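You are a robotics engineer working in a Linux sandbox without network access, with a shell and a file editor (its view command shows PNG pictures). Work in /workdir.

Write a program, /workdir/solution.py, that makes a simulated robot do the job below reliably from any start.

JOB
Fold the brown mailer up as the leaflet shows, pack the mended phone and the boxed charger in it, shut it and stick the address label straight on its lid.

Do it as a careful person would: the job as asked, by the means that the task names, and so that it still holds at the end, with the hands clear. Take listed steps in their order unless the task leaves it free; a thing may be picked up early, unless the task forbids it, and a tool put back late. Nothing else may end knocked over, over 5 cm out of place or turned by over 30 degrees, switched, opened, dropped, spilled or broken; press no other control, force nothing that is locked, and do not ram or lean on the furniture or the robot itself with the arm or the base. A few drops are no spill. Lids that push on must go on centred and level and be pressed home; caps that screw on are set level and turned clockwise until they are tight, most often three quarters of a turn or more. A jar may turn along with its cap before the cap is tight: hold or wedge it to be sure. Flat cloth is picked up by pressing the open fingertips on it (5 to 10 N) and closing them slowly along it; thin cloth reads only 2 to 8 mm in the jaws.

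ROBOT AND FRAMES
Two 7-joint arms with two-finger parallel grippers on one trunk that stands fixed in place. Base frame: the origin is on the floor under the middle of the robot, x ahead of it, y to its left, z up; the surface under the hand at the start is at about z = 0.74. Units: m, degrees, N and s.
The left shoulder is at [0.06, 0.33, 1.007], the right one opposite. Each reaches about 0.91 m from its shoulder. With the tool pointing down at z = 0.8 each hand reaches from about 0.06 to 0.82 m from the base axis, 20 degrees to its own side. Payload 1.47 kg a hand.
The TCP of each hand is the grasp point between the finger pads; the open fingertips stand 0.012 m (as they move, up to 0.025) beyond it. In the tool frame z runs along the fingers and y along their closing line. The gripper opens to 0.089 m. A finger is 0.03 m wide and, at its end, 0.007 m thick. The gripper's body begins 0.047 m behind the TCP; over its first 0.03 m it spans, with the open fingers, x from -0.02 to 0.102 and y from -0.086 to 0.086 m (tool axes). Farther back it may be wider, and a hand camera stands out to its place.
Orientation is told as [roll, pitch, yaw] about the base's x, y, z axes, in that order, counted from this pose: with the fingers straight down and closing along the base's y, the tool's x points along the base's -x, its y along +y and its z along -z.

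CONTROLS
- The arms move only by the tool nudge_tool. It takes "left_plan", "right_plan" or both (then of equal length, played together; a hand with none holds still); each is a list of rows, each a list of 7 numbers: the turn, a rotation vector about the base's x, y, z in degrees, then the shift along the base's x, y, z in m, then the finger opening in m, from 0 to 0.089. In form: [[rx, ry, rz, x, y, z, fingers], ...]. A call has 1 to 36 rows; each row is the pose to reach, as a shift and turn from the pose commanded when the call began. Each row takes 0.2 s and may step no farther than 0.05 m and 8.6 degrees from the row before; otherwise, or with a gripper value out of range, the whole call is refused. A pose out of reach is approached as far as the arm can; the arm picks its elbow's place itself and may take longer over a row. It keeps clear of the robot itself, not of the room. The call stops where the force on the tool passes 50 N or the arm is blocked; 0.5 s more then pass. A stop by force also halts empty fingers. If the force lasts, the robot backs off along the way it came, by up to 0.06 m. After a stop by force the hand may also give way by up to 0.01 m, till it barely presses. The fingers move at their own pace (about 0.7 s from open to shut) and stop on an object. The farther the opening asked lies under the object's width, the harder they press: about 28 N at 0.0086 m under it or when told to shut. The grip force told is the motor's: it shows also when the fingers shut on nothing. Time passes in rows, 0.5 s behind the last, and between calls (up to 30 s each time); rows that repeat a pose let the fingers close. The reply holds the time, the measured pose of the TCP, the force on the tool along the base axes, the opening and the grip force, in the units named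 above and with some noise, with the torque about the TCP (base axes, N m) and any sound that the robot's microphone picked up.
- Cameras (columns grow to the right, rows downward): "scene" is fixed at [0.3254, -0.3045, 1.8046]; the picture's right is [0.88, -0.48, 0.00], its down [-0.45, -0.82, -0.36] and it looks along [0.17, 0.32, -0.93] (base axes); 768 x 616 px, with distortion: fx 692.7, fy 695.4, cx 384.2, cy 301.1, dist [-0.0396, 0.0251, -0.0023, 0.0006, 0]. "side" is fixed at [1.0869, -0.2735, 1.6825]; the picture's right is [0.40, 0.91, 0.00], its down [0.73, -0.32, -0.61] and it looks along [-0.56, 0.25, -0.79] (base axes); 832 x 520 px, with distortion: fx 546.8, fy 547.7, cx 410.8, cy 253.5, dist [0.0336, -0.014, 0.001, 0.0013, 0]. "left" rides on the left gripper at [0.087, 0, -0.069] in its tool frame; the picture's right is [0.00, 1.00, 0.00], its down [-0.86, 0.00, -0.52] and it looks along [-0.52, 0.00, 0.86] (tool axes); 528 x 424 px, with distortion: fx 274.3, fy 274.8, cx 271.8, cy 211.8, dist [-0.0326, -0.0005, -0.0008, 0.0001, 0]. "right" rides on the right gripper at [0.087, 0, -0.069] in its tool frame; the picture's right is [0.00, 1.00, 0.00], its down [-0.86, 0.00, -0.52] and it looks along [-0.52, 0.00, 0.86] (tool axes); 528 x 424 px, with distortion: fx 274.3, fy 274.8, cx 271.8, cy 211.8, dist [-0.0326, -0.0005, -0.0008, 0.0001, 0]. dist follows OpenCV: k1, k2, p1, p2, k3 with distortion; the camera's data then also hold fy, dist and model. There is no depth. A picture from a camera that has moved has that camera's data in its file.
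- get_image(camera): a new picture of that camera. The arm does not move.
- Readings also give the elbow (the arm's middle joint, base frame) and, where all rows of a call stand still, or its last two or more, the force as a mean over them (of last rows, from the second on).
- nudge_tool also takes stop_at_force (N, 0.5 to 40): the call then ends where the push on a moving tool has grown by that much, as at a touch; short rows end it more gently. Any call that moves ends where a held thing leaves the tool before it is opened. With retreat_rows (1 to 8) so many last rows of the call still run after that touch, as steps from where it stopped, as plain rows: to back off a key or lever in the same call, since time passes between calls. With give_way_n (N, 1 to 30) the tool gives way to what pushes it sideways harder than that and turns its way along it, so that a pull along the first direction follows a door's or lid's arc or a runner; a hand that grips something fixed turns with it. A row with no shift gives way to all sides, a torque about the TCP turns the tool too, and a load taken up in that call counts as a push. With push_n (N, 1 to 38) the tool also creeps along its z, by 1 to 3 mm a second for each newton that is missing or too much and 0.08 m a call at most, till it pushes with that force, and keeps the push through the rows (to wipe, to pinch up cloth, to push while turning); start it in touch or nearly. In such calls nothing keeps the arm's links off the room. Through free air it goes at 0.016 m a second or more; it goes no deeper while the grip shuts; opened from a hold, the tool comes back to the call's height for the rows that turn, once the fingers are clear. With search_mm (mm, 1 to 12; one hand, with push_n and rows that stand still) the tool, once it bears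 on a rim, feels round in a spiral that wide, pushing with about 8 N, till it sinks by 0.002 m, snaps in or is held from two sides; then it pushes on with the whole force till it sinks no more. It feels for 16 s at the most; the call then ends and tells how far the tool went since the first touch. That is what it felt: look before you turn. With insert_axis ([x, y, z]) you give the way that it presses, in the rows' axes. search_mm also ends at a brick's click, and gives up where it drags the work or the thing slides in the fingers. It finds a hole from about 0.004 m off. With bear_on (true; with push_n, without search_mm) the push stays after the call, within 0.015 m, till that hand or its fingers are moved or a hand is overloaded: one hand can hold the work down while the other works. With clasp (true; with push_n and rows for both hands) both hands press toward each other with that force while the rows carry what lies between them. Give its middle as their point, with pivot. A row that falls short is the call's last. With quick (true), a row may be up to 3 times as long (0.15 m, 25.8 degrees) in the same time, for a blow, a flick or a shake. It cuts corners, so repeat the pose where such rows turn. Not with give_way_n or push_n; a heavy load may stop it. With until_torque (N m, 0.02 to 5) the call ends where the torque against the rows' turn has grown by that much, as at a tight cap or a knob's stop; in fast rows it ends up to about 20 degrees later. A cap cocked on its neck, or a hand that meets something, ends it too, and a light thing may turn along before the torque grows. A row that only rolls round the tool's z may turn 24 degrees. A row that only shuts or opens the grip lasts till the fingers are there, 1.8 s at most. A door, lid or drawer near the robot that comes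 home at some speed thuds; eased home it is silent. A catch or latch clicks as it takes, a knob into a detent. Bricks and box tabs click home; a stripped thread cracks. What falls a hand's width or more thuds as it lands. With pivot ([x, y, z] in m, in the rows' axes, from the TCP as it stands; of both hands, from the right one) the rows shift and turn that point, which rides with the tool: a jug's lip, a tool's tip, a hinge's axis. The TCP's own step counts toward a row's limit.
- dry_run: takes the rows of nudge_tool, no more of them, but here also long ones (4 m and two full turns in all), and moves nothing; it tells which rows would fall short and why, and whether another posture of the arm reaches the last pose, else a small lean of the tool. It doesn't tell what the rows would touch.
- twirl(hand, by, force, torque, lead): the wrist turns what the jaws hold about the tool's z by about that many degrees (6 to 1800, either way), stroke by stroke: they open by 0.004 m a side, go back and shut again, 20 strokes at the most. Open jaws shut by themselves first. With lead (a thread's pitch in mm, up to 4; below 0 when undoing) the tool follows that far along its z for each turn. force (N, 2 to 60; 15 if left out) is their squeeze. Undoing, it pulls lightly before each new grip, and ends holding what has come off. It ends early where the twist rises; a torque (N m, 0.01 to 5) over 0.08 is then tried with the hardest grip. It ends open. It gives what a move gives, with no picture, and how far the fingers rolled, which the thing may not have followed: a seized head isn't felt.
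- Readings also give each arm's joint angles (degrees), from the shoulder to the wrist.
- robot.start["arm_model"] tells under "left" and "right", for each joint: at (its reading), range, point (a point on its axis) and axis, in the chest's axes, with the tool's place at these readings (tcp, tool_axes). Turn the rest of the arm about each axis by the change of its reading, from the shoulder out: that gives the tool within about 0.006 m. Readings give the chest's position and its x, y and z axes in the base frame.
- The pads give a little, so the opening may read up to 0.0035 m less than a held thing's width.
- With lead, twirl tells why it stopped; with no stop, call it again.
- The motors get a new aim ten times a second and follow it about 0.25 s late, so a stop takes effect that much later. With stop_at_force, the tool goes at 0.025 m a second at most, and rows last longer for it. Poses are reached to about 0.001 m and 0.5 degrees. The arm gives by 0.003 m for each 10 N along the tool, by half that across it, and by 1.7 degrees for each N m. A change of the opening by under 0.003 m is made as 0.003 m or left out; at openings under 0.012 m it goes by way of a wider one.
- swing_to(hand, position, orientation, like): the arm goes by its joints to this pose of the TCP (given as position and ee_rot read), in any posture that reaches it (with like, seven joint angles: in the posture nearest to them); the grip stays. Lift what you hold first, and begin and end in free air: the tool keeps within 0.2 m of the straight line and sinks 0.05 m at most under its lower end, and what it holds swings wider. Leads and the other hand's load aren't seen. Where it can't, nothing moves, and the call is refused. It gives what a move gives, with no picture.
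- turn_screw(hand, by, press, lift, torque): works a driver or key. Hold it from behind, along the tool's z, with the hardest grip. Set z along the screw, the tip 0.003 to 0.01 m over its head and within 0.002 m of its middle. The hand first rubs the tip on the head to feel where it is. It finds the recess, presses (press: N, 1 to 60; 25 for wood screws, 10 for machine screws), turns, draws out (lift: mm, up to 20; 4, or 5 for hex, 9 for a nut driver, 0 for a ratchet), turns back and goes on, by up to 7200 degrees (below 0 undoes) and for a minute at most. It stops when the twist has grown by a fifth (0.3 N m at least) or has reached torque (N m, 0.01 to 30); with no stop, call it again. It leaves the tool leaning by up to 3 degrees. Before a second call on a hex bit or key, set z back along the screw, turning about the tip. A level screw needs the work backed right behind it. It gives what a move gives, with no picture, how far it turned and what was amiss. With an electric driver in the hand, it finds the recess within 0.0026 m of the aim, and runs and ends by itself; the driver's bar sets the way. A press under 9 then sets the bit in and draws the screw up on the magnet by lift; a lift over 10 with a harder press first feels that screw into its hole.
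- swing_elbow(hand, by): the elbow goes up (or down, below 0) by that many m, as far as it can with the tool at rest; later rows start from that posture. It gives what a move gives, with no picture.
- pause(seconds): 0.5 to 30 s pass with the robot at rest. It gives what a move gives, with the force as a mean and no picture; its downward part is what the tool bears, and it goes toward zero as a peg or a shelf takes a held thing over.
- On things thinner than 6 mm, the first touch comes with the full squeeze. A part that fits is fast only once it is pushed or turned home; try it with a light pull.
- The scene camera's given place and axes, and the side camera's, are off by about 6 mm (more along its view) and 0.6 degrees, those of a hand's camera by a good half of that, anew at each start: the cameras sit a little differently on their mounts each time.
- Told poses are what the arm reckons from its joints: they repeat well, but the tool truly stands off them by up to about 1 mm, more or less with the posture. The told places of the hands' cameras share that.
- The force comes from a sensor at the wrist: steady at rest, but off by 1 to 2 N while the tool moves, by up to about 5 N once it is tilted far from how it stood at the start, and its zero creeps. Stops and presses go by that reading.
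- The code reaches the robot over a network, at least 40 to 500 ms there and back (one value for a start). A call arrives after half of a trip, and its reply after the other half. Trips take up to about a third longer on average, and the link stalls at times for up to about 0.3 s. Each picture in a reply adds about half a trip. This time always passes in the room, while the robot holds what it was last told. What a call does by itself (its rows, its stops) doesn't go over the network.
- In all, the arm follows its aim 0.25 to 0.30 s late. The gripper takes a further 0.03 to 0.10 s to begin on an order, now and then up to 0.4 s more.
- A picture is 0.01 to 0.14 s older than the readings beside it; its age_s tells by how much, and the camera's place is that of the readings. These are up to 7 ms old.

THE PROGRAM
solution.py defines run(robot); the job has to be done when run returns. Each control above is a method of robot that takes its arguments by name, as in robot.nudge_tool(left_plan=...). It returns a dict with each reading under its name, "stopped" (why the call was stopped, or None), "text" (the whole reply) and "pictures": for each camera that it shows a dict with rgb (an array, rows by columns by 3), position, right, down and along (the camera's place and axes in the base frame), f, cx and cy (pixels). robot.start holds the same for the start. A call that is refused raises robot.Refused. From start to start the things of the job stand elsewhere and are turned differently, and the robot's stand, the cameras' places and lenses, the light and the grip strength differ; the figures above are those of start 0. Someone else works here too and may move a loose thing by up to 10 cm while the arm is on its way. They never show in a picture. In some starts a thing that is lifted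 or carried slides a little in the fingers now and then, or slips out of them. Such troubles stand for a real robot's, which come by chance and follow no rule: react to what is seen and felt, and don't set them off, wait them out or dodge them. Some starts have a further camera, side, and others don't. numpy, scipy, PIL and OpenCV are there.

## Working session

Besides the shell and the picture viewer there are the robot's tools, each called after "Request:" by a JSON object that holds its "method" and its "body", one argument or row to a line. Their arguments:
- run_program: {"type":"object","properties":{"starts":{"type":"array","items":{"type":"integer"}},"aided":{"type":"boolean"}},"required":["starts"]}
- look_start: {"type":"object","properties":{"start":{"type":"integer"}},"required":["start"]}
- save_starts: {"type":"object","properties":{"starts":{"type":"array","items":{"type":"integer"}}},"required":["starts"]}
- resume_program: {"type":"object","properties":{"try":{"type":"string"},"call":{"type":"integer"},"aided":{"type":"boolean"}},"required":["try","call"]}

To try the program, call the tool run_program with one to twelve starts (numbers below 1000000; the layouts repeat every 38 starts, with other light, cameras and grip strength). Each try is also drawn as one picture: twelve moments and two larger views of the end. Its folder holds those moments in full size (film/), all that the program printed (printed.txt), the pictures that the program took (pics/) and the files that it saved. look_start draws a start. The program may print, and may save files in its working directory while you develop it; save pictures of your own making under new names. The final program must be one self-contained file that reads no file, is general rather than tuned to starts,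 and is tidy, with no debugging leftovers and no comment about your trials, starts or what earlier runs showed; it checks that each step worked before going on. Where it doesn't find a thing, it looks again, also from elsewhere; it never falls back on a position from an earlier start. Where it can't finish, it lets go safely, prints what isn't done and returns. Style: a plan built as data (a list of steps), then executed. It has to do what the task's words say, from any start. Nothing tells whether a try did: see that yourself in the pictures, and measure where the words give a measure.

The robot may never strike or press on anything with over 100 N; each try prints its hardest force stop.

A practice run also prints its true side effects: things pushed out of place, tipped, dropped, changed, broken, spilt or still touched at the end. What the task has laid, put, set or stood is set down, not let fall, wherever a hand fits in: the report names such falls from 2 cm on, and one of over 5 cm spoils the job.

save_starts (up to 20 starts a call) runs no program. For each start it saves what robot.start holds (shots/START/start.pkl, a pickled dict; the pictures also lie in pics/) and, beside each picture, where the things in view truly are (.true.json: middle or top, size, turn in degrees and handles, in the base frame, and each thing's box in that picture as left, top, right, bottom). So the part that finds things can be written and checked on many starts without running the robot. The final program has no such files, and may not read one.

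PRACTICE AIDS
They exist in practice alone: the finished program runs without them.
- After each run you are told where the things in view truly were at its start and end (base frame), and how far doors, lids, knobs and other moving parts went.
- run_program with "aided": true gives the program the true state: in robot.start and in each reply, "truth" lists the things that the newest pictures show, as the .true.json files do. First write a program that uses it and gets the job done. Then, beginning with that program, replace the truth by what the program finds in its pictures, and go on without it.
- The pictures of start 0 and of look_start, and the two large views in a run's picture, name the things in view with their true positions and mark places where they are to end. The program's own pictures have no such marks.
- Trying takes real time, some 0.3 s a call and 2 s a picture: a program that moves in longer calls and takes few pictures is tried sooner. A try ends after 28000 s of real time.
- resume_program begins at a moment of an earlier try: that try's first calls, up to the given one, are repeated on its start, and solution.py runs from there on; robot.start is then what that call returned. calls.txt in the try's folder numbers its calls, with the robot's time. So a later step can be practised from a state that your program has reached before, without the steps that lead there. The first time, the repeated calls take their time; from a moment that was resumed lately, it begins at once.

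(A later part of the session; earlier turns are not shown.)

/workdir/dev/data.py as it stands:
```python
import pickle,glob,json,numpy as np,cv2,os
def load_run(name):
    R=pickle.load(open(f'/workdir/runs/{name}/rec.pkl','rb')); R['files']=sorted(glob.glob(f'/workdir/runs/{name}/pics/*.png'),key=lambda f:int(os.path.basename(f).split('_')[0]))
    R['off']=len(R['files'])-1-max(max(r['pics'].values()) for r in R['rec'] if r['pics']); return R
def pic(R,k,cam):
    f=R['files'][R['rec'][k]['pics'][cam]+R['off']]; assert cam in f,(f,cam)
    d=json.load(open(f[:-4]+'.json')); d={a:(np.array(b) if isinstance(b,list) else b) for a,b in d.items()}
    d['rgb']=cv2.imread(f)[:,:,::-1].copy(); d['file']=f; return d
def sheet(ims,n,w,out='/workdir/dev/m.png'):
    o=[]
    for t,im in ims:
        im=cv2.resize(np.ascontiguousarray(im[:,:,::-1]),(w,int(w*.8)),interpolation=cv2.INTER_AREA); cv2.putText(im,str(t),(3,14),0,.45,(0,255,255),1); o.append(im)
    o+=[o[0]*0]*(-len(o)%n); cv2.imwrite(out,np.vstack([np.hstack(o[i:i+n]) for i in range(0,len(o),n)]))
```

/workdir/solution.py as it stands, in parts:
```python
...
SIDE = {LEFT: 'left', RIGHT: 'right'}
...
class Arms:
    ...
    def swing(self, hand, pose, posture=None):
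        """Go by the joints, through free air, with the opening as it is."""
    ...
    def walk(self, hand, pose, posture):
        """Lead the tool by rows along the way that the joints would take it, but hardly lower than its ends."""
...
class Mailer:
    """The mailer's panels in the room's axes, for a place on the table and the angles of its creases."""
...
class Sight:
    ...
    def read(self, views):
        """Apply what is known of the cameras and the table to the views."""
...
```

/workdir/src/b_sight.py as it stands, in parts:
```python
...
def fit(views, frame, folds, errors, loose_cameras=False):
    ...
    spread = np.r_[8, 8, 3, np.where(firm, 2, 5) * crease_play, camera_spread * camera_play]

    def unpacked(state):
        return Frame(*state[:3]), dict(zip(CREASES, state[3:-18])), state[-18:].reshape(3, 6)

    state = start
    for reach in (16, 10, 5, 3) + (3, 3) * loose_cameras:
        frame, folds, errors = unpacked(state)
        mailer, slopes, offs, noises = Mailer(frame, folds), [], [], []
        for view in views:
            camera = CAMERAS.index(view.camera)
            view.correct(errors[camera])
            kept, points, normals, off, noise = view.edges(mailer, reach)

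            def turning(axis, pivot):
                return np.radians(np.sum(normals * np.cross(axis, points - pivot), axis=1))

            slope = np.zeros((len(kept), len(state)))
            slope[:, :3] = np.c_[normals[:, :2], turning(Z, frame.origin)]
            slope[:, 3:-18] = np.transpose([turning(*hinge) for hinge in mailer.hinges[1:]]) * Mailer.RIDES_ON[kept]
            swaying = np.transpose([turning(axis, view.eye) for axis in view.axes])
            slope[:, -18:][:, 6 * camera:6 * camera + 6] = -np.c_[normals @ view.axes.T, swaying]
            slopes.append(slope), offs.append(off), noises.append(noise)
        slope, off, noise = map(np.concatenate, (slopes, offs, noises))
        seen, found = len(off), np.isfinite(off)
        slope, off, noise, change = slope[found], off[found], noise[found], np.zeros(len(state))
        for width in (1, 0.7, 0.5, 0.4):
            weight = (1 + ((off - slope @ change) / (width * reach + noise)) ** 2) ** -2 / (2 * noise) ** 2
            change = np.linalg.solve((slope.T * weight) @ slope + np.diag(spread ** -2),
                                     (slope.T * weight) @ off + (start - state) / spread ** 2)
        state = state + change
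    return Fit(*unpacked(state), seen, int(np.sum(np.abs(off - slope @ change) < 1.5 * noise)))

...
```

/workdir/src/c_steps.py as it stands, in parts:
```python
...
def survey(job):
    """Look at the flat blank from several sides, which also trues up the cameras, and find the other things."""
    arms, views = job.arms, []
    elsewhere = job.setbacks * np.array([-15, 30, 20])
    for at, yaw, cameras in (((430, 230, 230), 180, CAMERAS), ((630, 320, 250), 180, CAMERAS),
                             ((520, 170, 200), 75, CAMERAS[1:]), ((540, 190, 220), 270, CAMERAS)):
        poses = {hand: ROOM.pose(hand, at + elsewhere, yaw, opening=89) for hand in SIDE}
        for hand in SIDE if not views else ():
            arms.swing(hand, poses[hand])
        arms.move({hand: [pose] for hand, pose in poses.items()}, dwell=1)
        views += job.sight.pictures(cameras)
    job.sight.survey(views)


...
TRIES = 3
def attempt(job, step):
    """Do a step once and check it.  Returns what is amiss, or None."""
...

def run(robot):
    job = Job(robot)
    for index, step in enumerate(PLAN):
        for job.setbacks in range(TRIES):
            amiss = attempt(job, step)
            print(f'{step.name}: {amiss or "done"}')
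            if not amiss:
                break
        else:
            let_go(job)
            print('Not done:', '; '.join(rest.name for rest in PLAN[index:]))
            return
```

Request:
{"method": "run_program", "body": {
  "starts": [224,225,231,238],
  "aided": true
}}

```text
start 224: the program ran to its end; ended at 887 s after 516 calls; force stops 0; side effects: none; picture: runs/098_start224/film.png
truly, at the start (base frame, m): brown mailer middle [0.473, -0.09, 0.741], turned -114.0 degrees; mended phone middle [0.372, -0.377, 0.754], turned -12.0 degrees; brown mailer inside top [0.477, -0.092, 0.743], turned -114.0 degrees; boxed charger middle [0.347, -0.492, 0.756], turned -12.0 degrees; address label middle [0.38, 0.245, 0.815], turned -71.0 degrees; yellow job board middle [0.36, -0.431, 0.743], turned -12.0 degrees; brown mailer left outer wall middle [0.523, 0.023, 0.741], turned to -0.0 degrees (shut 90.0, open 0.0); brown mailer right inner wall middle [0.397, -0.265, 0.741], turned to -0.0 degrees (shut 90.0, open 0.0); brown mailer left wall top middle [0.536, 0.054, 0.741], turned to -0.0 degrees (shut 90.0, open 0.0); brown mailer left back ear middle [0.592, -0.019, 0.741], turned to 0.0 degrees (shut 90.0, open 0.0); brown mailer left inner wall middle [0.549, 0.085, 0.741], turned to -0.0 degrees (shut 90.0, open 0.0); brown mailer left front ear middle [0.444, 0.045, 0.741], turned to -0.0 degrees (shut 90.0, open 0.0); brown mailer right lid wing middle [0.58, -0.251, 0.741], turned to 0.0 degrees (shut 90.0, open 0.0); brown mailer right back ear middle [0.502, -0.226, 0.741], turned to 0.0 degrees (shut 90.0, open 0.0); brown mailer right wall top middle [0.41, -0.235, 0.741], turned to -0.0 degrees (shut 90.0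, open 0.0); brown mailer back wall middle [0.548, -0.123, 0.741], turned to -0.0 degrees (shut 90.0, open 0.0)
truly, at the end (base frame, m): brown mailer middle [0.496, -0.024, 0.741], turned -90.0 degrees; address label middle [0.498, -0.024, 0.802], turned -90.0 degrees; brown mailer right wall top middle [0.496, -0.115, 0.802], turned to 92.8 degrees (shut 90.0, open 0.0); brown mailer right outer wall middle [0.496, -0.118, 0.772], turned to 89.6 degrees (shut 90.0, open 0.0); brown mailer right lid wing middle [0.497, -0.105, 0.778], turned to 93.5 degrees (shut 90.0, open 0.0); brown mailer right inner wall middle [0.496, -0.111, 0.773], turned to 86.5 degrees (shut 90.0, open 0.0); brown mailer left wall top middle [0.495, 0.066, 0.802], turned to 92.1 degrees (shut 90.0, open 0.0); brown mailer left lid wing middle [0.497, 0.057, 0.778], turned to 91.6 degrees (shut 90.0, open 0.0); brown mailer lid middle [0.496, -0.024, 0.8], turned to 91.5 degrees (shut 90.0, open 0.0); brown mailer left outer wall middle [0.495, 0.069, 0.772], turned to 89.6 degrees (shut 90.0, open 0.0); brown mailer left inner wall middle [0.495, 0.062, 0.773], turned to 87.2 degrees (shut 90.0, open 0.0); brown mailer tuck flap middle [0.447, -0.024, 0.771], turned to 88.1 degrees (shut 90.0, open 0.0); brown mailer front wall middle [0.444, -0.024, 0.772], turned to 89.3 degrees (shut 90.0, open 0.0); brown mailer back wall middle [0.546, -0.024, 0.772], turned to 91.2 degrees (shut 90.0, open 0.0); label feeder middle [0.437, 0.264, 0.777], turned -71.0 degrees; yellow job board middle [0.36, -0.431, 0.743], turned -12.0 degrees
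truly, parts that move: brown mailer left outer wall turns from 90 (shut) to 0 (open) degrees: -0 at the start, -0 to 90.5 on the way, 89.6 at the end; brown mailer right inner wall turns from 90 (shut) to 0 (open) degrees: -0 at the start, -0 to 122.8 on the way, 86.5 at the end; brown mailer left wall top turns from 90 (shut) to 0 (open) degrees: -0 at the start, -1.5 to 94.6 on the way, 92.1 at the end; brown mailer left back ear turns from 90 (shut) to 0 (open) degrees: 0 at the start, -34.6 to 146.2 on the way, 89.5 at the end; brown mailer left inner wall turns from 90 (shut) to 0 (open) degrees: -0 at the start, -0 to 120.4 on the way, 87.2 at the end; brown mailer left front ear turns from 90 (shut) to 0 (open) degrees: -0 at the start, -4.6 to 156.5 on the way, 89.4 at the end; brown mailer right lid wing turns from 90 (shut) to 0 (open) degrees: 0 at the start, 0 to 172 on the way, 93.5 at the end; brown mailer right back ear turns from 90 (shut) to 0 (open) degrees: 0 at the start, -34.6 to 149.4 on the way, 89.5 at the end
find the things: done
crease the back wall: done
stand the back wall up: done
stand the front wall up: done
fold the right front ear in: done
fold the right back ear in: done
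raise the right side: done
fold the left front ear in: done
fold the left back ear in: done
raise the left side: done
stand the long walls upright: done
roll the left wall down and lock it: done
roll the right wall down and lock it: done
set the box where there is room: done
fold the left wing: done
fold the right wing: done
fold the tuck flap: done
pack the phone: done
pack the charger: done
shut the lid: done
lay the label on the lid: done
The label lies 3 mm off the middle of the lid and 0.6 degrees askew.
press the label down: done

start 225: the program ran to its end; ended at 762 s after 487 calls; force stops 0; side effects: none; picture: runs/098_start225/film.png
truly, at the start (base frame, m): brown mailer middle [0.47, -0.069, 0.741], turned -53.0 degrees; mended phone middle [0.627, -0.382, 0.754], turned 59.0 degrees; brown mailer inside top [0.473, -0.066, 0.743], turned -53.0 degrees; boxed charger middle [0.727, -0.442, 0.756], turned 59.0 degrees; address label middle [0.577, 0.299, 0.815], turned -105.0 degrees; brown mailer left wall top middle [0.374, 0.057, 0.741], turned to -0.0 degrees (shut 90.0, open 0.0); brown mailer left outer wall middle [0.394, 0.03, 0.741], turned to -0.0 degrees (shut 90.0, open 0.0); brown mailer left inner wall middle [0.354, 0.083, 0.741], turned to -0.0 degrees (shut 90.0, open 0.0); brown mailer left back ear middle [0.465, 0.07, 0.741], turned to 0.0 degrees (shut 90.0, open 0.0); brown mailer left front ear middle [0.337, -0.028, 0.741], turned to -0.0 degrees (shut 90.0, open 0.0); brown mailer left lid wing middle [0.536, 0.113, 0.741], turned to 0.0 degrees (shut 90.0, open 0.0); brown mailer back wall middle [0.535, -0.019, 0.741], turned to -0.0 degrees (shut 90.0, open 0.0); brown mailer front wall middle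 [0.405, -0.118, 0.741], turned to 0.0 degrees (shut 90.0, open 0.0); brown mailer lid middle [0.599, 0.03, 0.741], turned to -0.0 degrees (shut 90.0, open 0.0); brown mailer tuck flap middle [0.66, 0.076, 0.741], turned to -0.0 degrees (shut 90.0, open 0.0); brown mailer right back ear middle [0.602, -0.109, 0.741], turned to 0.0 degrees (shut 90.0, open 0.0)
truly, at the end (base frame, m): address label middle [0.497, -0.026, 0.802], turned -89.0 degrees; brown mailer right wall top middle [0.496, -0.114, 0.802], turned to 91.3 degrees (shut 90.0, open 0.0); brown mailer right outer wall middle [0.496, -0.118, 0.772], turned to 89.5 degrees (shut 90.0, open 0.0); brown mailer right lid wing middle [0.497, -0.105, 0.778], turned to 93.2 degrees (shut 90.0, open 0.0); brown mailer right inner wall middle [0.496, -0.111, 0.773], turned to 88.0 degrees (shut 90.0, open 0.0); brown mailer left wall top middle [0.491, 0.066, 0.802], turned to 91.5 degrees (shut 90.0, open 0.0); brown mailer left lid wing middle [0.493, 0.057, 0.778], turned to 93.0 degrees (shut 90.0, open 0.0); brown mailer left outer wall middle [0.491, 0.069, 0.772], turned to 89.6 degrees (shut 90.0, open 0.0); brown mailer left inner wall middle [0.491, 0.062, 0.773], turned to 87.8 degrees (shut 90.0, open 0.0); brown mailer lid middle [0.494, -0.024, 0.8], turned to 91.5 degrees (shut 90.0, open 0.0); brown mailer tuck flap middle [0.445, -0.025, 0.771], turned to 88.1 degrees (shut 90.0, open 0.0); brown mailer front wall middle [0.442, -0.026, 0.772], turned to 89.3 degrees (shut 90.0, open 0.0); brown mailer back wall middle [0.544, -0.023, 0.772], turned to 91.2 degrees (shut 90.0, open 0.0); label feeder middle [0.635, 0.284, 0.777], turned -105.0 degrees; yellow job board middle [0.674, -0.41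, 0.743], turned 59.0 degrees
truly, parts that move: brown mailer left wall top turns from 90 (shut) to 0 (open) degrees: -0 at the start, -0 to 94.4 on the way, 91.5 at the end; brown mailer left outer wall turns from 90 (shut) to 0 (open) degrees: -0 at the start, -0 to 90.4 on the way, 89.6 at the end; brown mailer left inner wall turns from 90 (shut) to 0 (open) degrees: -0 at the start, -0 to 120.4 on the way, 87.8 at the end; brown mailer left back ear turns from 90 (shut) to 0 (open) degrees: 0 at the start, -33.5 to 146.6 on the way, 89.5 at the end; brown mailer left front ear turns from 90 (shut) to 0 (open) degrees: -0 at the start, -4.7 to 160.2 on the way, 89.4 at the end; brown mailer left lid wing turns from 90 (shut) to 0 (open) degrees: 0 at the start, 0 to 172 on the way, 93 at the end; brown mailer back wall turns from 90 (shut) to 0 (open) degrees: -0 at the start, -0 to 148.7 on the way, 91.2 at the end; brown mailer front wall turns from 90 (shut) to 0 (open) degrees: 0 at the start, -0.1 to 137.1 on the way, 89.3 at the end
find the things: done
crease the back wall: done
stand the back wall up: done
stand the front wall up: done
fold the right front ear in: done
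fold the right back ear in: done
raise the right side: done
fold the left front ear in: done
fold the left back ear in: done
raise the left side: done
stand the long walls upright: done
roll the left wall down and lock it: done
roll the right wall down and lock it: done
set the box where there is room: done
fold the left wing: done
fold the right wing: done
fold the tuck flap: done
pack the phone: done
pack the charger: done
shut the lid: done
lay the label on the lid: done
The label lies 4 mm off the middle of the lid and 0.4 degrees askew.
press the label down: done

start 231: the program ran to its end; ended at 774 s after 504 calls; force stops 0; side effects: none; picture: runs/098_start231/film.png
truly, at the start (base frame, m): brown mailer middle [0.496, -0.091, 0.741], turned -58.0 degrees; mended phone middle [0.647, -0.491, 0.754], turned -120.0 degrees; brown mailer inside top [0.499, -0.088, 0.743], turned -58.0 degrees; boxed charger middle [0.546, -0.432, 0.756], turned -120.0 degrees; address label middle [0.504, 0.202, 0.815], turned -60.0 degrees; brown mailer left wall top middle [0.413, 0.044, 0.741], turned to -0.0 degrees (shut 90.0, open 0.0); brown mailer left inner wall middle [0.396, 0.072, 0.741], turned to -0.0 degrees (shut 90.0, open 0.0); brown mailer left outer wall middle [0.431, 0.015, 0.741], turned to -0.0 degrees (shut 90.0, open 0.0); brown mailer left front ear middle [0.368, -0.037, 0.741], turned to -0.0 degrees (shut 90.0, open 0.0); brown mailer left back ear middle [0.505, 0.047, 0.741], turned to 0.0 degrees (shut 90.0, open 0.0); brown mailer right front ear middle [0.487, -0.229, 0.741], turned to -0.0 degrees (shut 90.0, open 0.0); brown mailer front wall middle [0.426, -0.134, 0.741], turned to 0.0 degrees (shut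 90.0, open 0.0); brown mailer back wall middle [0.566, -0.047, 0.741], turned to -0.0 degrees (shut 90.0, open 0.0); brown mailer left lid wing middle [0.579, 0.084, 0.741], turned to 0.0 degrees (shut 90.0, open 0.0); brown mailer right outer wall middle [0.561, -0.196, 0.741], turned to -0.0 degrees (shut 90.0, open 0.0); brown mailer right wall top middle [0.579, -0.225, 0.741], turned to -0.0 degrees (shut 90.0, open 0.0)
truly, at the end (base frame, m): address label middle [0.519, -0.052, 0.802], turned -90.0 degrees; brown mailer right wall top middle [0.517, -0.142, 0.802], turned to 93.2 degrees (shut 90.0, open 0.0); brown mailer right outer wall middle [0.518, -0.146, 0.772], turned to 89.6 degrees (shut 90.0, open 0.0); brown mailer right lid wing middle [0.519, -0.133, 0.778], turned to 92.9 degrees (shut 90.0, open 0.0); brown mailer right inner wall middle [0.517, -0.138, 0.772], turned to 86.1 degrees (shut 90.0, open 0.0); brown mailer left wall top middle [0.515, 0.038, 0.803], turned to 87.0 degrees (shut 90.0, open 0.0); brown mailer left lid wing middle [0.517, 0.029, 0.778], turned to 92.8 degrees (shut 90.0, open 0.0); brown mailer lid middle [0.517, -0.052, 0.8], turned to 91.5 degrees (shut 90.0, open 0.0); brown mailer left outer wall middle [0.515, 0.042, 0.772], turned to 89.6 degrees (shut 90.0, open 0.0); brown mailer left inner wall middle [0.515, 0.034, 0.773], turned to 92.3 degrees (shut 90.0, open 0.0); brown mailer tuck flap middle [0.468, -0.053, 0.771], turned to 88.1 degrees (shut 90.0, open 0.0); brown mailer front wall middle [0.465, -0.053, 0.772], turned to 89.3 degrees (shut 90.0, open 0.0); brown mailer back wall middle [0.567, -0.051, 0.772], turned to 91.2 degrees (shut 90.0, open 0.0); label feeder middle [0.556, 0.232,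 0.777], turned -60.0 degrees; yellow job board middle [0.6, -0.463, 0.743], turned -120.0 degrees
truly, parts that move: brown mailer left wall top turns from 90 (shut) to 0 (open) degrees: -0 at the start, -0.1 to 91.1 on the way, 87 at the end; brown mailer left inner wall turns from 90 (shut) to 0 (open) degrees: -0 at the start, -0 to 120.2 on the way, 92.3 at the end; brown mailer left outer wall turns from 90 (shut) to 0 (open) degrees: -0 at the start, -0 to 90.4 on the way, 89.6 at the end; brown mailer left front ear turns from 90 (shut) to 0 (open) degrees: -0 at the start, -9.1 to 163.4 on the way, 89.4 at the end; brown mailer left back ear turns from 90 (shut) to 0 (open) degrees: 0 at the start, -30.8 to 145.9 on the way, 89.5 at the end; brown mailer right front ear turns from 90 (shut) to 0 (open) degrees: -0 at the start, -9.1 to 161.4 on the way, 89.4 at the end; brown mailer front wall turns from 90 (shut) to 0 (open) degrees: 0 at the start, -0.2 to 139.3 on the way, 89.3 at the end; brown mailer back wall turns from 90 (shut) to 0 (open) degrees: -0 at the start, -0.1 to 148 on the way, 91.2 at the end
find the things: done
crease the back wall: done
stand the back wall up: done
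stand the front wall up: done
fold the right front ear in: done
fold the right back ear in: done
raise the right side: done
fold the left front ear in: done
fold the left back ear in: done
raise the left side: done
stand the long walls upright: done
roll the left wall down and lock it: done
roll the right wall down and lock it: done
set the box where there is room: done
fold the left wing: done
fold the right wing: done
fold the tuck flap: done
pack the phone: done
pack the charger: done
shut the lid: done
lay the label on the lid: done
The label lies 3 mm off the middle of the lid and 0.7 degrees askew.
press the label down: done

start 238: the program ran to its end; ended at 740 s after 488 calls; force stops 0; side effects: none; picture: runs/098_start238/film.png
truly, at the start (base frame, m): brown mailer middle [0.484, 0.085, 0.741], turned -79.0 degrees; mended phone middle [0.565, -0.223, 0.754], turned 0.0 degrees; brown mailer inside top [0.488, 0.086, 0.743], turned -79.0 degrees; boxed charger middle [0.565, -0.34, 0.756], turned 0.0 degrees; address label middle [0.506, 0.347, 0.815], turned -60.0 degrees; brown mailer left front ear middle [0.384, 0.181, 0.741], turned to -0.0 degrees (shut 90.0, open 0.0); brown mailer left outer wall middle [0.461, 0.207, 0.741], turned to -0.0 degrees (shut 90.0, open 0.0); brown mailer left wall top middle [0.455, 0.24, 0.741], turned to -0.0 degrees (shut 90.0, open 0.0); brown mailer left inner wall middle [0.449, 0.273, 0.741], turned to -0.0 degrees (shut 90.0, open 0.0); brown mailer left back ear middle [0.542, 0.21, 0.741], turned to 0.0 degrees (shut 90.0, open 0.0); brown mailer front wall middle [0.404, 0.07, 0.741], turned to 0.0 degrees (shut 90.0, open 0.0); brown mailer right inner wall middle [0.519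, -0.102, 0.741], turned to -0.0 degrees (shut 90.0, open 0.0); brown mailer right wall top middle [0.513, -0.07, 0.741], turned to -0.0 degrees (shut 90.0, open 0.0); brown mailer right front ear middle [0.426, -0.04, 0.741], turned to -0.0 degrees (shut 90.0, open 0.0); brown mailer right outer wall middle [0.507, -0.037, 0.741], turned to -0.0 degrees (shut 90.0, open 0.0); label feeder middle [0.557, 0.377, 0.777], turned -60.0 degrees
truly, at the end (base frame, m): address label middle [0.504, -0.023, 0.802], turned -90.0 degrees; brown mailer right wall top middle [0.501, -0.114, 0.802], turned to 93.5 degrees (shut 90.0, open 0.0); brown mailer right outer wall middle [0.501, -0.117, 0.772], turned to 89.6 degrees (shut 90.0, open 0.0); brown mailer right lid wing middle [0.502, -0.105, 0.778], turned to 92.7 degrees (shut 90.0, open 0.0); brown mailer right inner wall middle [0.501, -0.11, 0.772], turned to 85.8 degrees (shut 90.0, open 0.0); brown mailer left wall top middle [0.501, 0.066, 0.802], turned to 91.9 degrees (shut 90.0, open 0.0); brown mailer left lid wing middle [0.502, 0.057, 0.778], turned to 92.5 degrees (shut 90.0, open 0.0); brown mailer lid middle [0.501, -0.024, 0.8], turned to 91.5 degrees (shut 90.0, open 0.0); brown mailer left outer wall middle [0.501, 0.07, 0.772], turned to 89.6 degrees (shut 90.0, open 0.0); brown mailer left inner wall middle [0.501, 0.063, 0.773], turned to 87.4 degrees (shut 90.0, open 0.0); yellow job board middle [0.565, -0.278, 0.743], turned 0.0 degrees; brown mailer tuck flap middle [0.452, -0.024, 0.771], turned to 88.1 degrees (shut 90.0, open 0.0); brown mailer front wall middle [0.449, -0.024, 0.772], turned to 89.3 degrees (shut 90.0, open 0.0); brown mailer back wall middle [0.552, -0.024, 0.772], turned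 to 91.2 degrees (shut 90.0, open 0.0); label feeder middle [0.557, 0.377, 0.777], turned -60.0 degrees
truly, parts that move: brown mailer left front ear turns from 90 (shut) to 0 (open) degrees: -0 at the start, -15.5 to 159.6 on the way, 89.4 at the end; brown mailer left outer wall turns from 90 (shut) to 0 (open) degrees: -0 at the start, -0 to 90.5 on the way, 89.6 at the end; brown mailer left wall top turns from 90 (shut) to 0 (open) degrees: -0 at the start, -0 to 94.7 on the way, 91.9 at the end; brown mailer left inner wall turns from 90 (shut) to 0 (open) degrees: -0 at the start, -0 to 120 on the way, 87.4 at the end; brown mailer left back ear turns from 90 (shut) to 0 (open) degrees: 0 at the start, -31.3 to 146.5 on the way, 89.5 at the end; brown mailer front wall turns from 90 (shut) to 0 (open) degrees: 0 at the start, -0.1 to 142.1 on the way, 89.3 at the end; brown mailer right inner wall turns from 90 (shut) to 0 (open) degrees: -0 at the start, -0 to 111.2 on the way, 85.8 at the end; brown mailer right wall top turns from 90 (shut) to 0 (open) degrees: -0 at the start, -0 to 97.2 on the way, 93.5 at the end
find the things: done
crease the back wall: done
stand the back wall up: done
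stand the front wall up: done
fold the right front ear in: done
fold the right back ear in: done
raise the right side: done
fold the left front ear in: done
fold the left back ear in: done
raise the left side: done
stand the long walls upright: done
roll the left wall down and lock it: done
roll the right wall down and lock it: done
set the box where there is room: done
fold the left wing: done
fold the right wing: done
fold the tuck flap: done
pack the phone: done
pack the charger: done
shut the lid: done
lay the label on the lid: done
The label lies 4 mm off the middle of the lid and 0.2 degrees askew.
press the label down: done
```

```bash
cd /workdir; for s in 224 225 231 238; do echo == $s; dev/lg 098_start$s 200 | grep -E 'AMISS|REFUSED|ELBOW|LOST|note\[|real' | grep -v -E 'held thing left|as was asked|click|raise_side'; done
```

```text
== 224
real 2214.9737544059753
== 225
   REFUSED swing_to it found no way there; nothing moved
real 1971.9472246170044
== 231
real 1987.9763083457947
== 238
   REFUSED swing_to it found no way there; nothing moved
real 1908.0125403404236
```

View /workdir/dev/leaf.png

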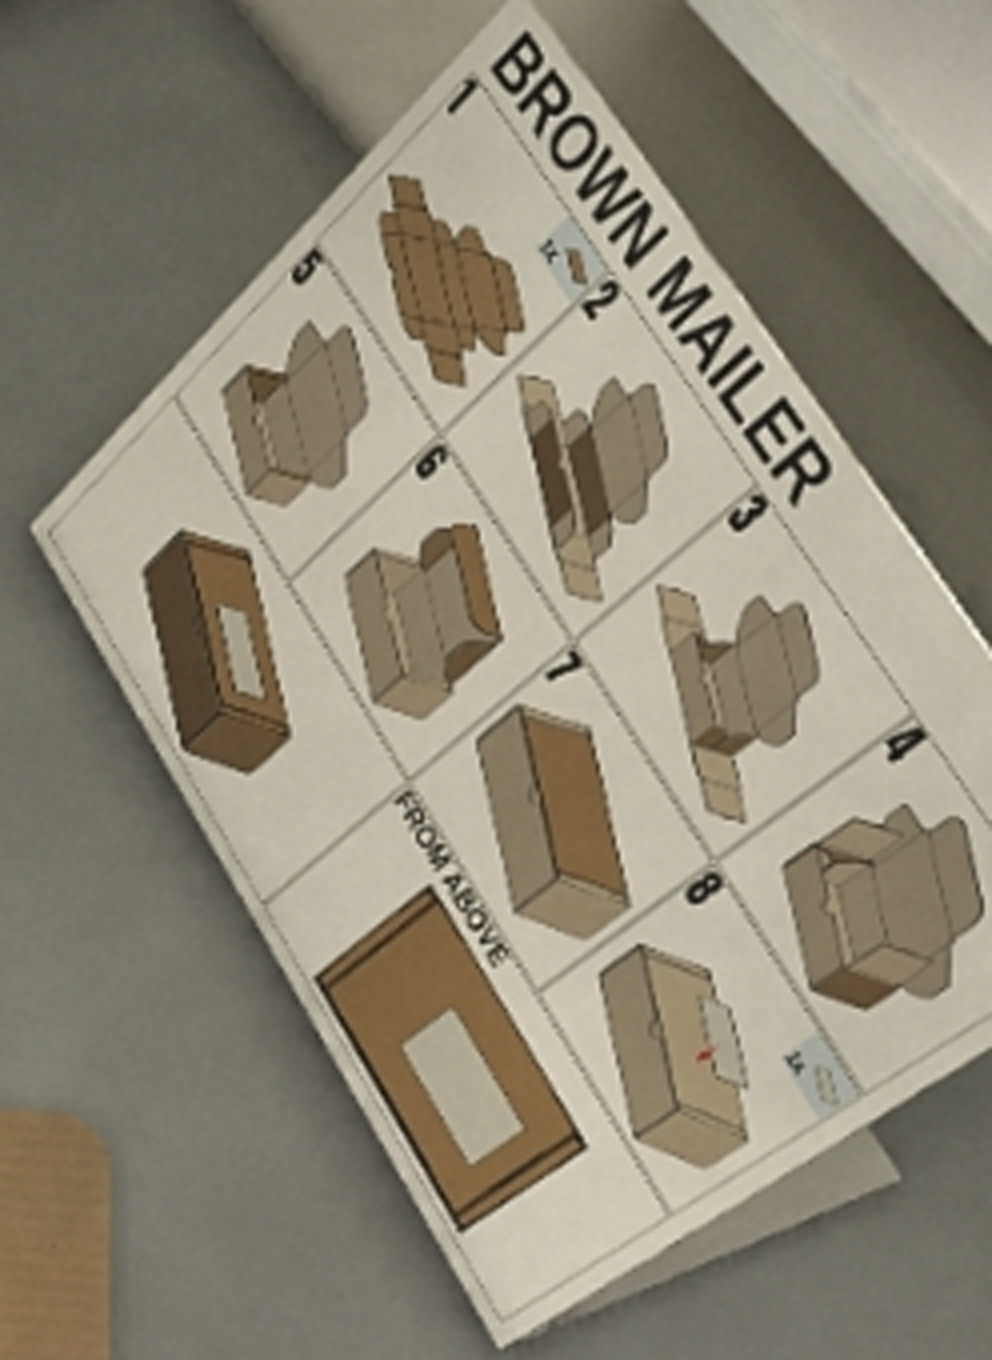

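View /workdir/runs/098_start231/film.png

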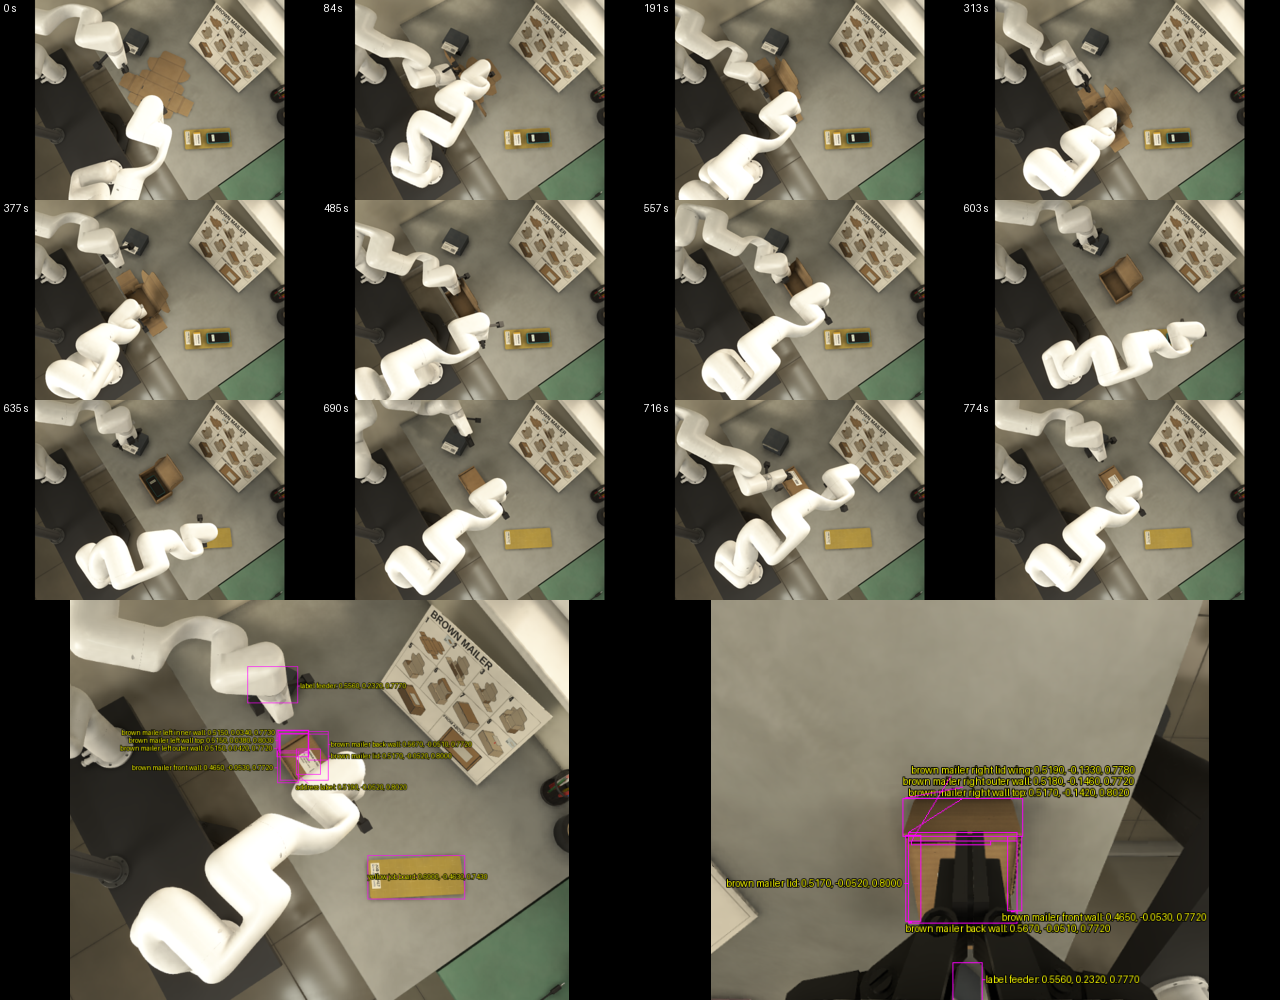

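```bash
cd /workdir; src/mk; python3 -m pyflakes solution.py 2>&1 | head; grep -n -E 'note|truth|open\(|pickle|#' solution.py | cut -c1-150; python3 - <<'EOF'
import ast,re
s=open('/workdir/solution.py').read(); t=ast.parse(s)
names=set()
for n in ast.walk(t):
    if isinstance(n,(ast.FunctionDef,ast.ClassDef)): names.add(n.name)
    if isinstance(n,ast.Name) and isinstance(n.ctx,ast.Store): names.add(n.id)
    if isinstance(n,ast.arg): names.add(n.arg)
    if isinstance(n,ast.Attribute) and isinstance(n.ctx,ast.Store): names.add(n.attr)
    if isinstance(n,ast.alias): names.add(n.asname or n.name)
print([n for n in names if len(re.findall(r'\b'+n+r'\b',s))<2])
print(len(s.splitlines()), max(map(len,s.splitlines())))
EOF
```

```text
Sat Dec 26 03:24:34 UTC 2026
python3.13: No module named pyflakes
29:# ---------------------------------------------------------------- geometry
30:# A hand's pose is the vector [x, y, z of the fingertips, yaw, lean toward x, lean toward y, opening].
145:# ---------------------------------------------------------------- arms
331:# ---------------------------------------------------------------- the shapes of the things
421:# A thing's top is painted with patches (u0, u1, v0, v1, colour); colours are shares of the table's.
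422:# It counts as seen where a picture is at least this alike.
448:# ---------------------------------------------------------------- pictures
798:# ---------------------------------------------------------------- the state of the work
880:# ---------------------------------------------------------------- room on the table
881:# A zone is (points of its outline in the mailer's axes, the height from which it is taken up).
940:# ---------------------------------------------------------------- ways to hold the mailer
1025:# ---------------------------------------------------------------- moving the mailer
1096:# ---------------------------------------------------------------- folding
1279:    # Squeezing the free end toward the outer wall moves the bend from the top crease into the inner one.
1289:    # The inner finger leads the tab over the slot while the open hand's knuckle presses on the ridge.
1358:# ---------------------------------------------------------------- packing
1470:# ---------------------------------------------------------------- shutting
1519:# ---------------------------------------------------------------- labelling
1627:# ---------------------------------------------------------------- the plan
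1643:# folds: the angles that creases are to have after the step; slack: by how much they may fall short.
['run']
1710 126
```

```bash
cd /workdir; python3 - <<'EOF'
def rep(p,a,b):
    s=open(p).read(); assert s.count(a)==1,(p,a); open(p,'w').write(s.replace(a,b))
rep('src/b_sight.py',"            slopes.append(slope), offs.append(off), noises.append(noise)\n        slope, off, noise = map(np.concatenate, (slopes, offs, noises))\n",
    "            parts.append((slope, off, noise))\n        slope, off, noise = map(np.concatenate, zip(*parts))\n")
rep('src/b_sight.py',"        mailer, slopes, offs, noises = Mailer(frame, folds), [], [], []\n","        mailer, parts = Mailer(frame, folds), []\n")
rep('src/c_steps.py',"        for hand in SIDE if not views else ():\n            arms.swing(hand, poses[hand])\n",
    "        if not views:\n            for hand, pose in poses.items():\n                arms.swing(hand, pose)\n")
rep('src/c_steps.py',"        for job.setbacks in range(TRIES):\n            amiss = attempt(job, step)\n",
    "        for setbacks in range(TRIES):\n            job.setbacks = setbacks\n            amiss = attempt(job, step)\n")
rep('src/c_steps.py',"def run(robot):\n","def run(robot):\n    \"\"\"Work through the plan; where a step fails every try, let go and tell what is left.\"\"\"\n")
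EOF
dev/fk | grep -v ^style | tail; src/mk; sed -n '326,334p;444,450p;794,800p' solution.py; tail -32 solution.py; cat dev/replay.py | head -30
```

```text
carry:1074/release_side_wall:983 wall 22:431 7:431
crease_back_wall:1108/drag_blank:1040 drag brush 18:15 11:9
lay_label:1614 other 30:-14
lay_label:1616 other 30:-14
stand_back_wall:1154 reach 17:3
take_front_wall:996/wait:847 wall 22:431 7:431
take_side_wall:969/wait:847 wall 7:430
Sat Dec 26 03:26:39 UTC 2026
            else:
                found.append(chain[1])
        return found


# ---------------------------------------------------------------- the shapes of the things

CARD = 3.0
Panel = namedtuple('Panel', 'parent hinge toward corners')
        image += share[..., None] * (colour - image)
    return image


# ---------------------------------------------------------------- pictures

CAMERAS = 'scene', 'left', 'right'
        self.box, self.folds, self.expected = found.frame, found.folds, guess
        return True


# ---------------------------------------------------------------- the state of the work

class Job:
    Step('press the label down', press_label),
]
TRIES = 3


def attempt(job, step):
    """Do a step once and check it.  Returns what is amiss, or None."""
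    try:
        step.action(job, *step.arguments)
        if step.folds:
            job.see(step.folds)
    except (Trouble, job.robot.Refused) as trouble:
        let_go(job, step.folds)
        return str(trouble)
    short = [name for name, angle in step.folds.items() if np.sign(angle) * (angle - job.sight.folds[name]) > step.slack]
    return 'not folded far enough: ' + ', '.join(short) if short else None


def run(robot):
    """Work through the plan; where a step fails every try, let go and tell what is left."""
    job = Job(robot)
    for index, step in enumerate(PLAN):
        for setbacks in range(TRIES):
            job.setbacks = setbacks
            amiss = attempt(job, step)
            print(f'{step.name}: {amiss or "done"}')
            if not amiss:
                break
        else:
            let_go(job)
            print('Not done:', '; '.join(rest.name for rest in PLAN[index:]))
            return
exec(open('/workdir/dev/vis.py').read())
_fit=fit; LAST=[]
def fit(*a,**k): r=_fit(*a,**k); LAST.append(r); return r
def replay(run,show=(),verbose=True,upto=999):
    R=load_run(run); S=Sight(None,None); ims=[]; E=[]
    S.survey([v for k in range(5) if R['rec'][k]['kind']=='survey' or k==4 for v in mkviews(R,k)]); prev=None; TF={}
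    for k,r in enumerate(R['rec'][:upto]):
        if r['kind']!='track' or 'brown mailer' not in r['truth']: continue
        T=true_frame(r['truth']); TF.update(true_folds(r['truth'])); P=Frame(*r['prior'])
        if prev and P.distance(prev)>.3: S.box=P
        prev=T; folds=dict(r['folds'])
        if folds.get('back wall')==76: folds={'back wall':78,'left back ear':-10,'right back ear':-10}
        if 'right front ear' in folds or 'left front ear' in folds and len(folds)==1: folds['front wall']=71
        if any('back ear' in n for n in folds) and len(folds)==1: folds['back wall']=71
        V=mkviews(R,k); S.pictures=lambda:V; LAST.clear(); t=time.time(); ok=S.track(folds); f=LAST[-1]
        d=T.local(S.box.origin); E.append((d[0],d[1],S.box.yaw-T.yaw))
        bad=' '.join('%s %.0f/%.0f'%(SH[n],S.folds[n],TF[n]) for n in TF if n in S.folds and (abs(S.folds[n]-TF[n])>7 or n in r['folds']))
        if verbose and (verbose>1 or max(abs(d[0]),abs(d[1]))>2.5 or abs(E[-1][2])>1.2 or bad or not ok or f.matched<.65*f.seen):
            print(k,r['where'][-16:],'e %.1f %.1f %.1f'%E[-1],'%d/%d'%(f.matched,f.seen),'n%d'%len(LAST),'' if ok else 'LOST',bad)
        if k in show: ims+=[(f'{k} {v.camera}',overlay(v,Mailer(S.box,S.folds))) for v in V]
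    E=np.array(E); print(run,'rms',np.sqrt((E**2).mean(0)).round(1),'max',np.abs(E).max(0).round(1),len(E))
    if ims: sheet(ims,3,528)
if __name__=='__main__':
    replay(sys.argv[1],[int(a) for a in sys.argv[3:]],1,int(sys.argv[2]))
```

```bash
cd /workdir; head -12 dev/vis.py; timeout 200 python3 dev/replay.py 098_start231 14 2>&1 | tail -5; cp solution.py dev/final_v1.py; grep -c 'job.note' solution.py
```

```text
import sys,time; sys.path.insert(0,'/workdir/dev')
from data import *
for f in ('a_base','b_shape','b_sight'): exec(compile(open(f'/workdir/src/{f}.py').read(),f,'exec'))
_h=open('/workdir/src/h_truth.py').read(); FAKE=True
exec(_h[:_h.index('def hands')]); exec(_h[_h.index('LABELS='):])
class FR:
    def __init__(s,start): s.start=start
def mkarms(start,now):
    a=Arms.__new__(Arms); a.robot=FR(start); a.now=now; return a
def mkviews(R,k,cams=CAMERAS):
    r=R['rec'][k]; a=mkarms(R['start'],r['now']); out=[]
    for c in cams:
9  e -1.3 0.2 -0.0 141/276 n4  B 34/35
11  e -0.4 0.3 -0.1 99/224 n4  lbe -11/-12 B 81/81 rbe -13/0
12 take_base e -1.1 0.2 -0.1 191/198 n1  rbe -11/0
098_start231 rms [0.6 0.4 0.1] max [1.3 0.7 0.2] 10
0
```

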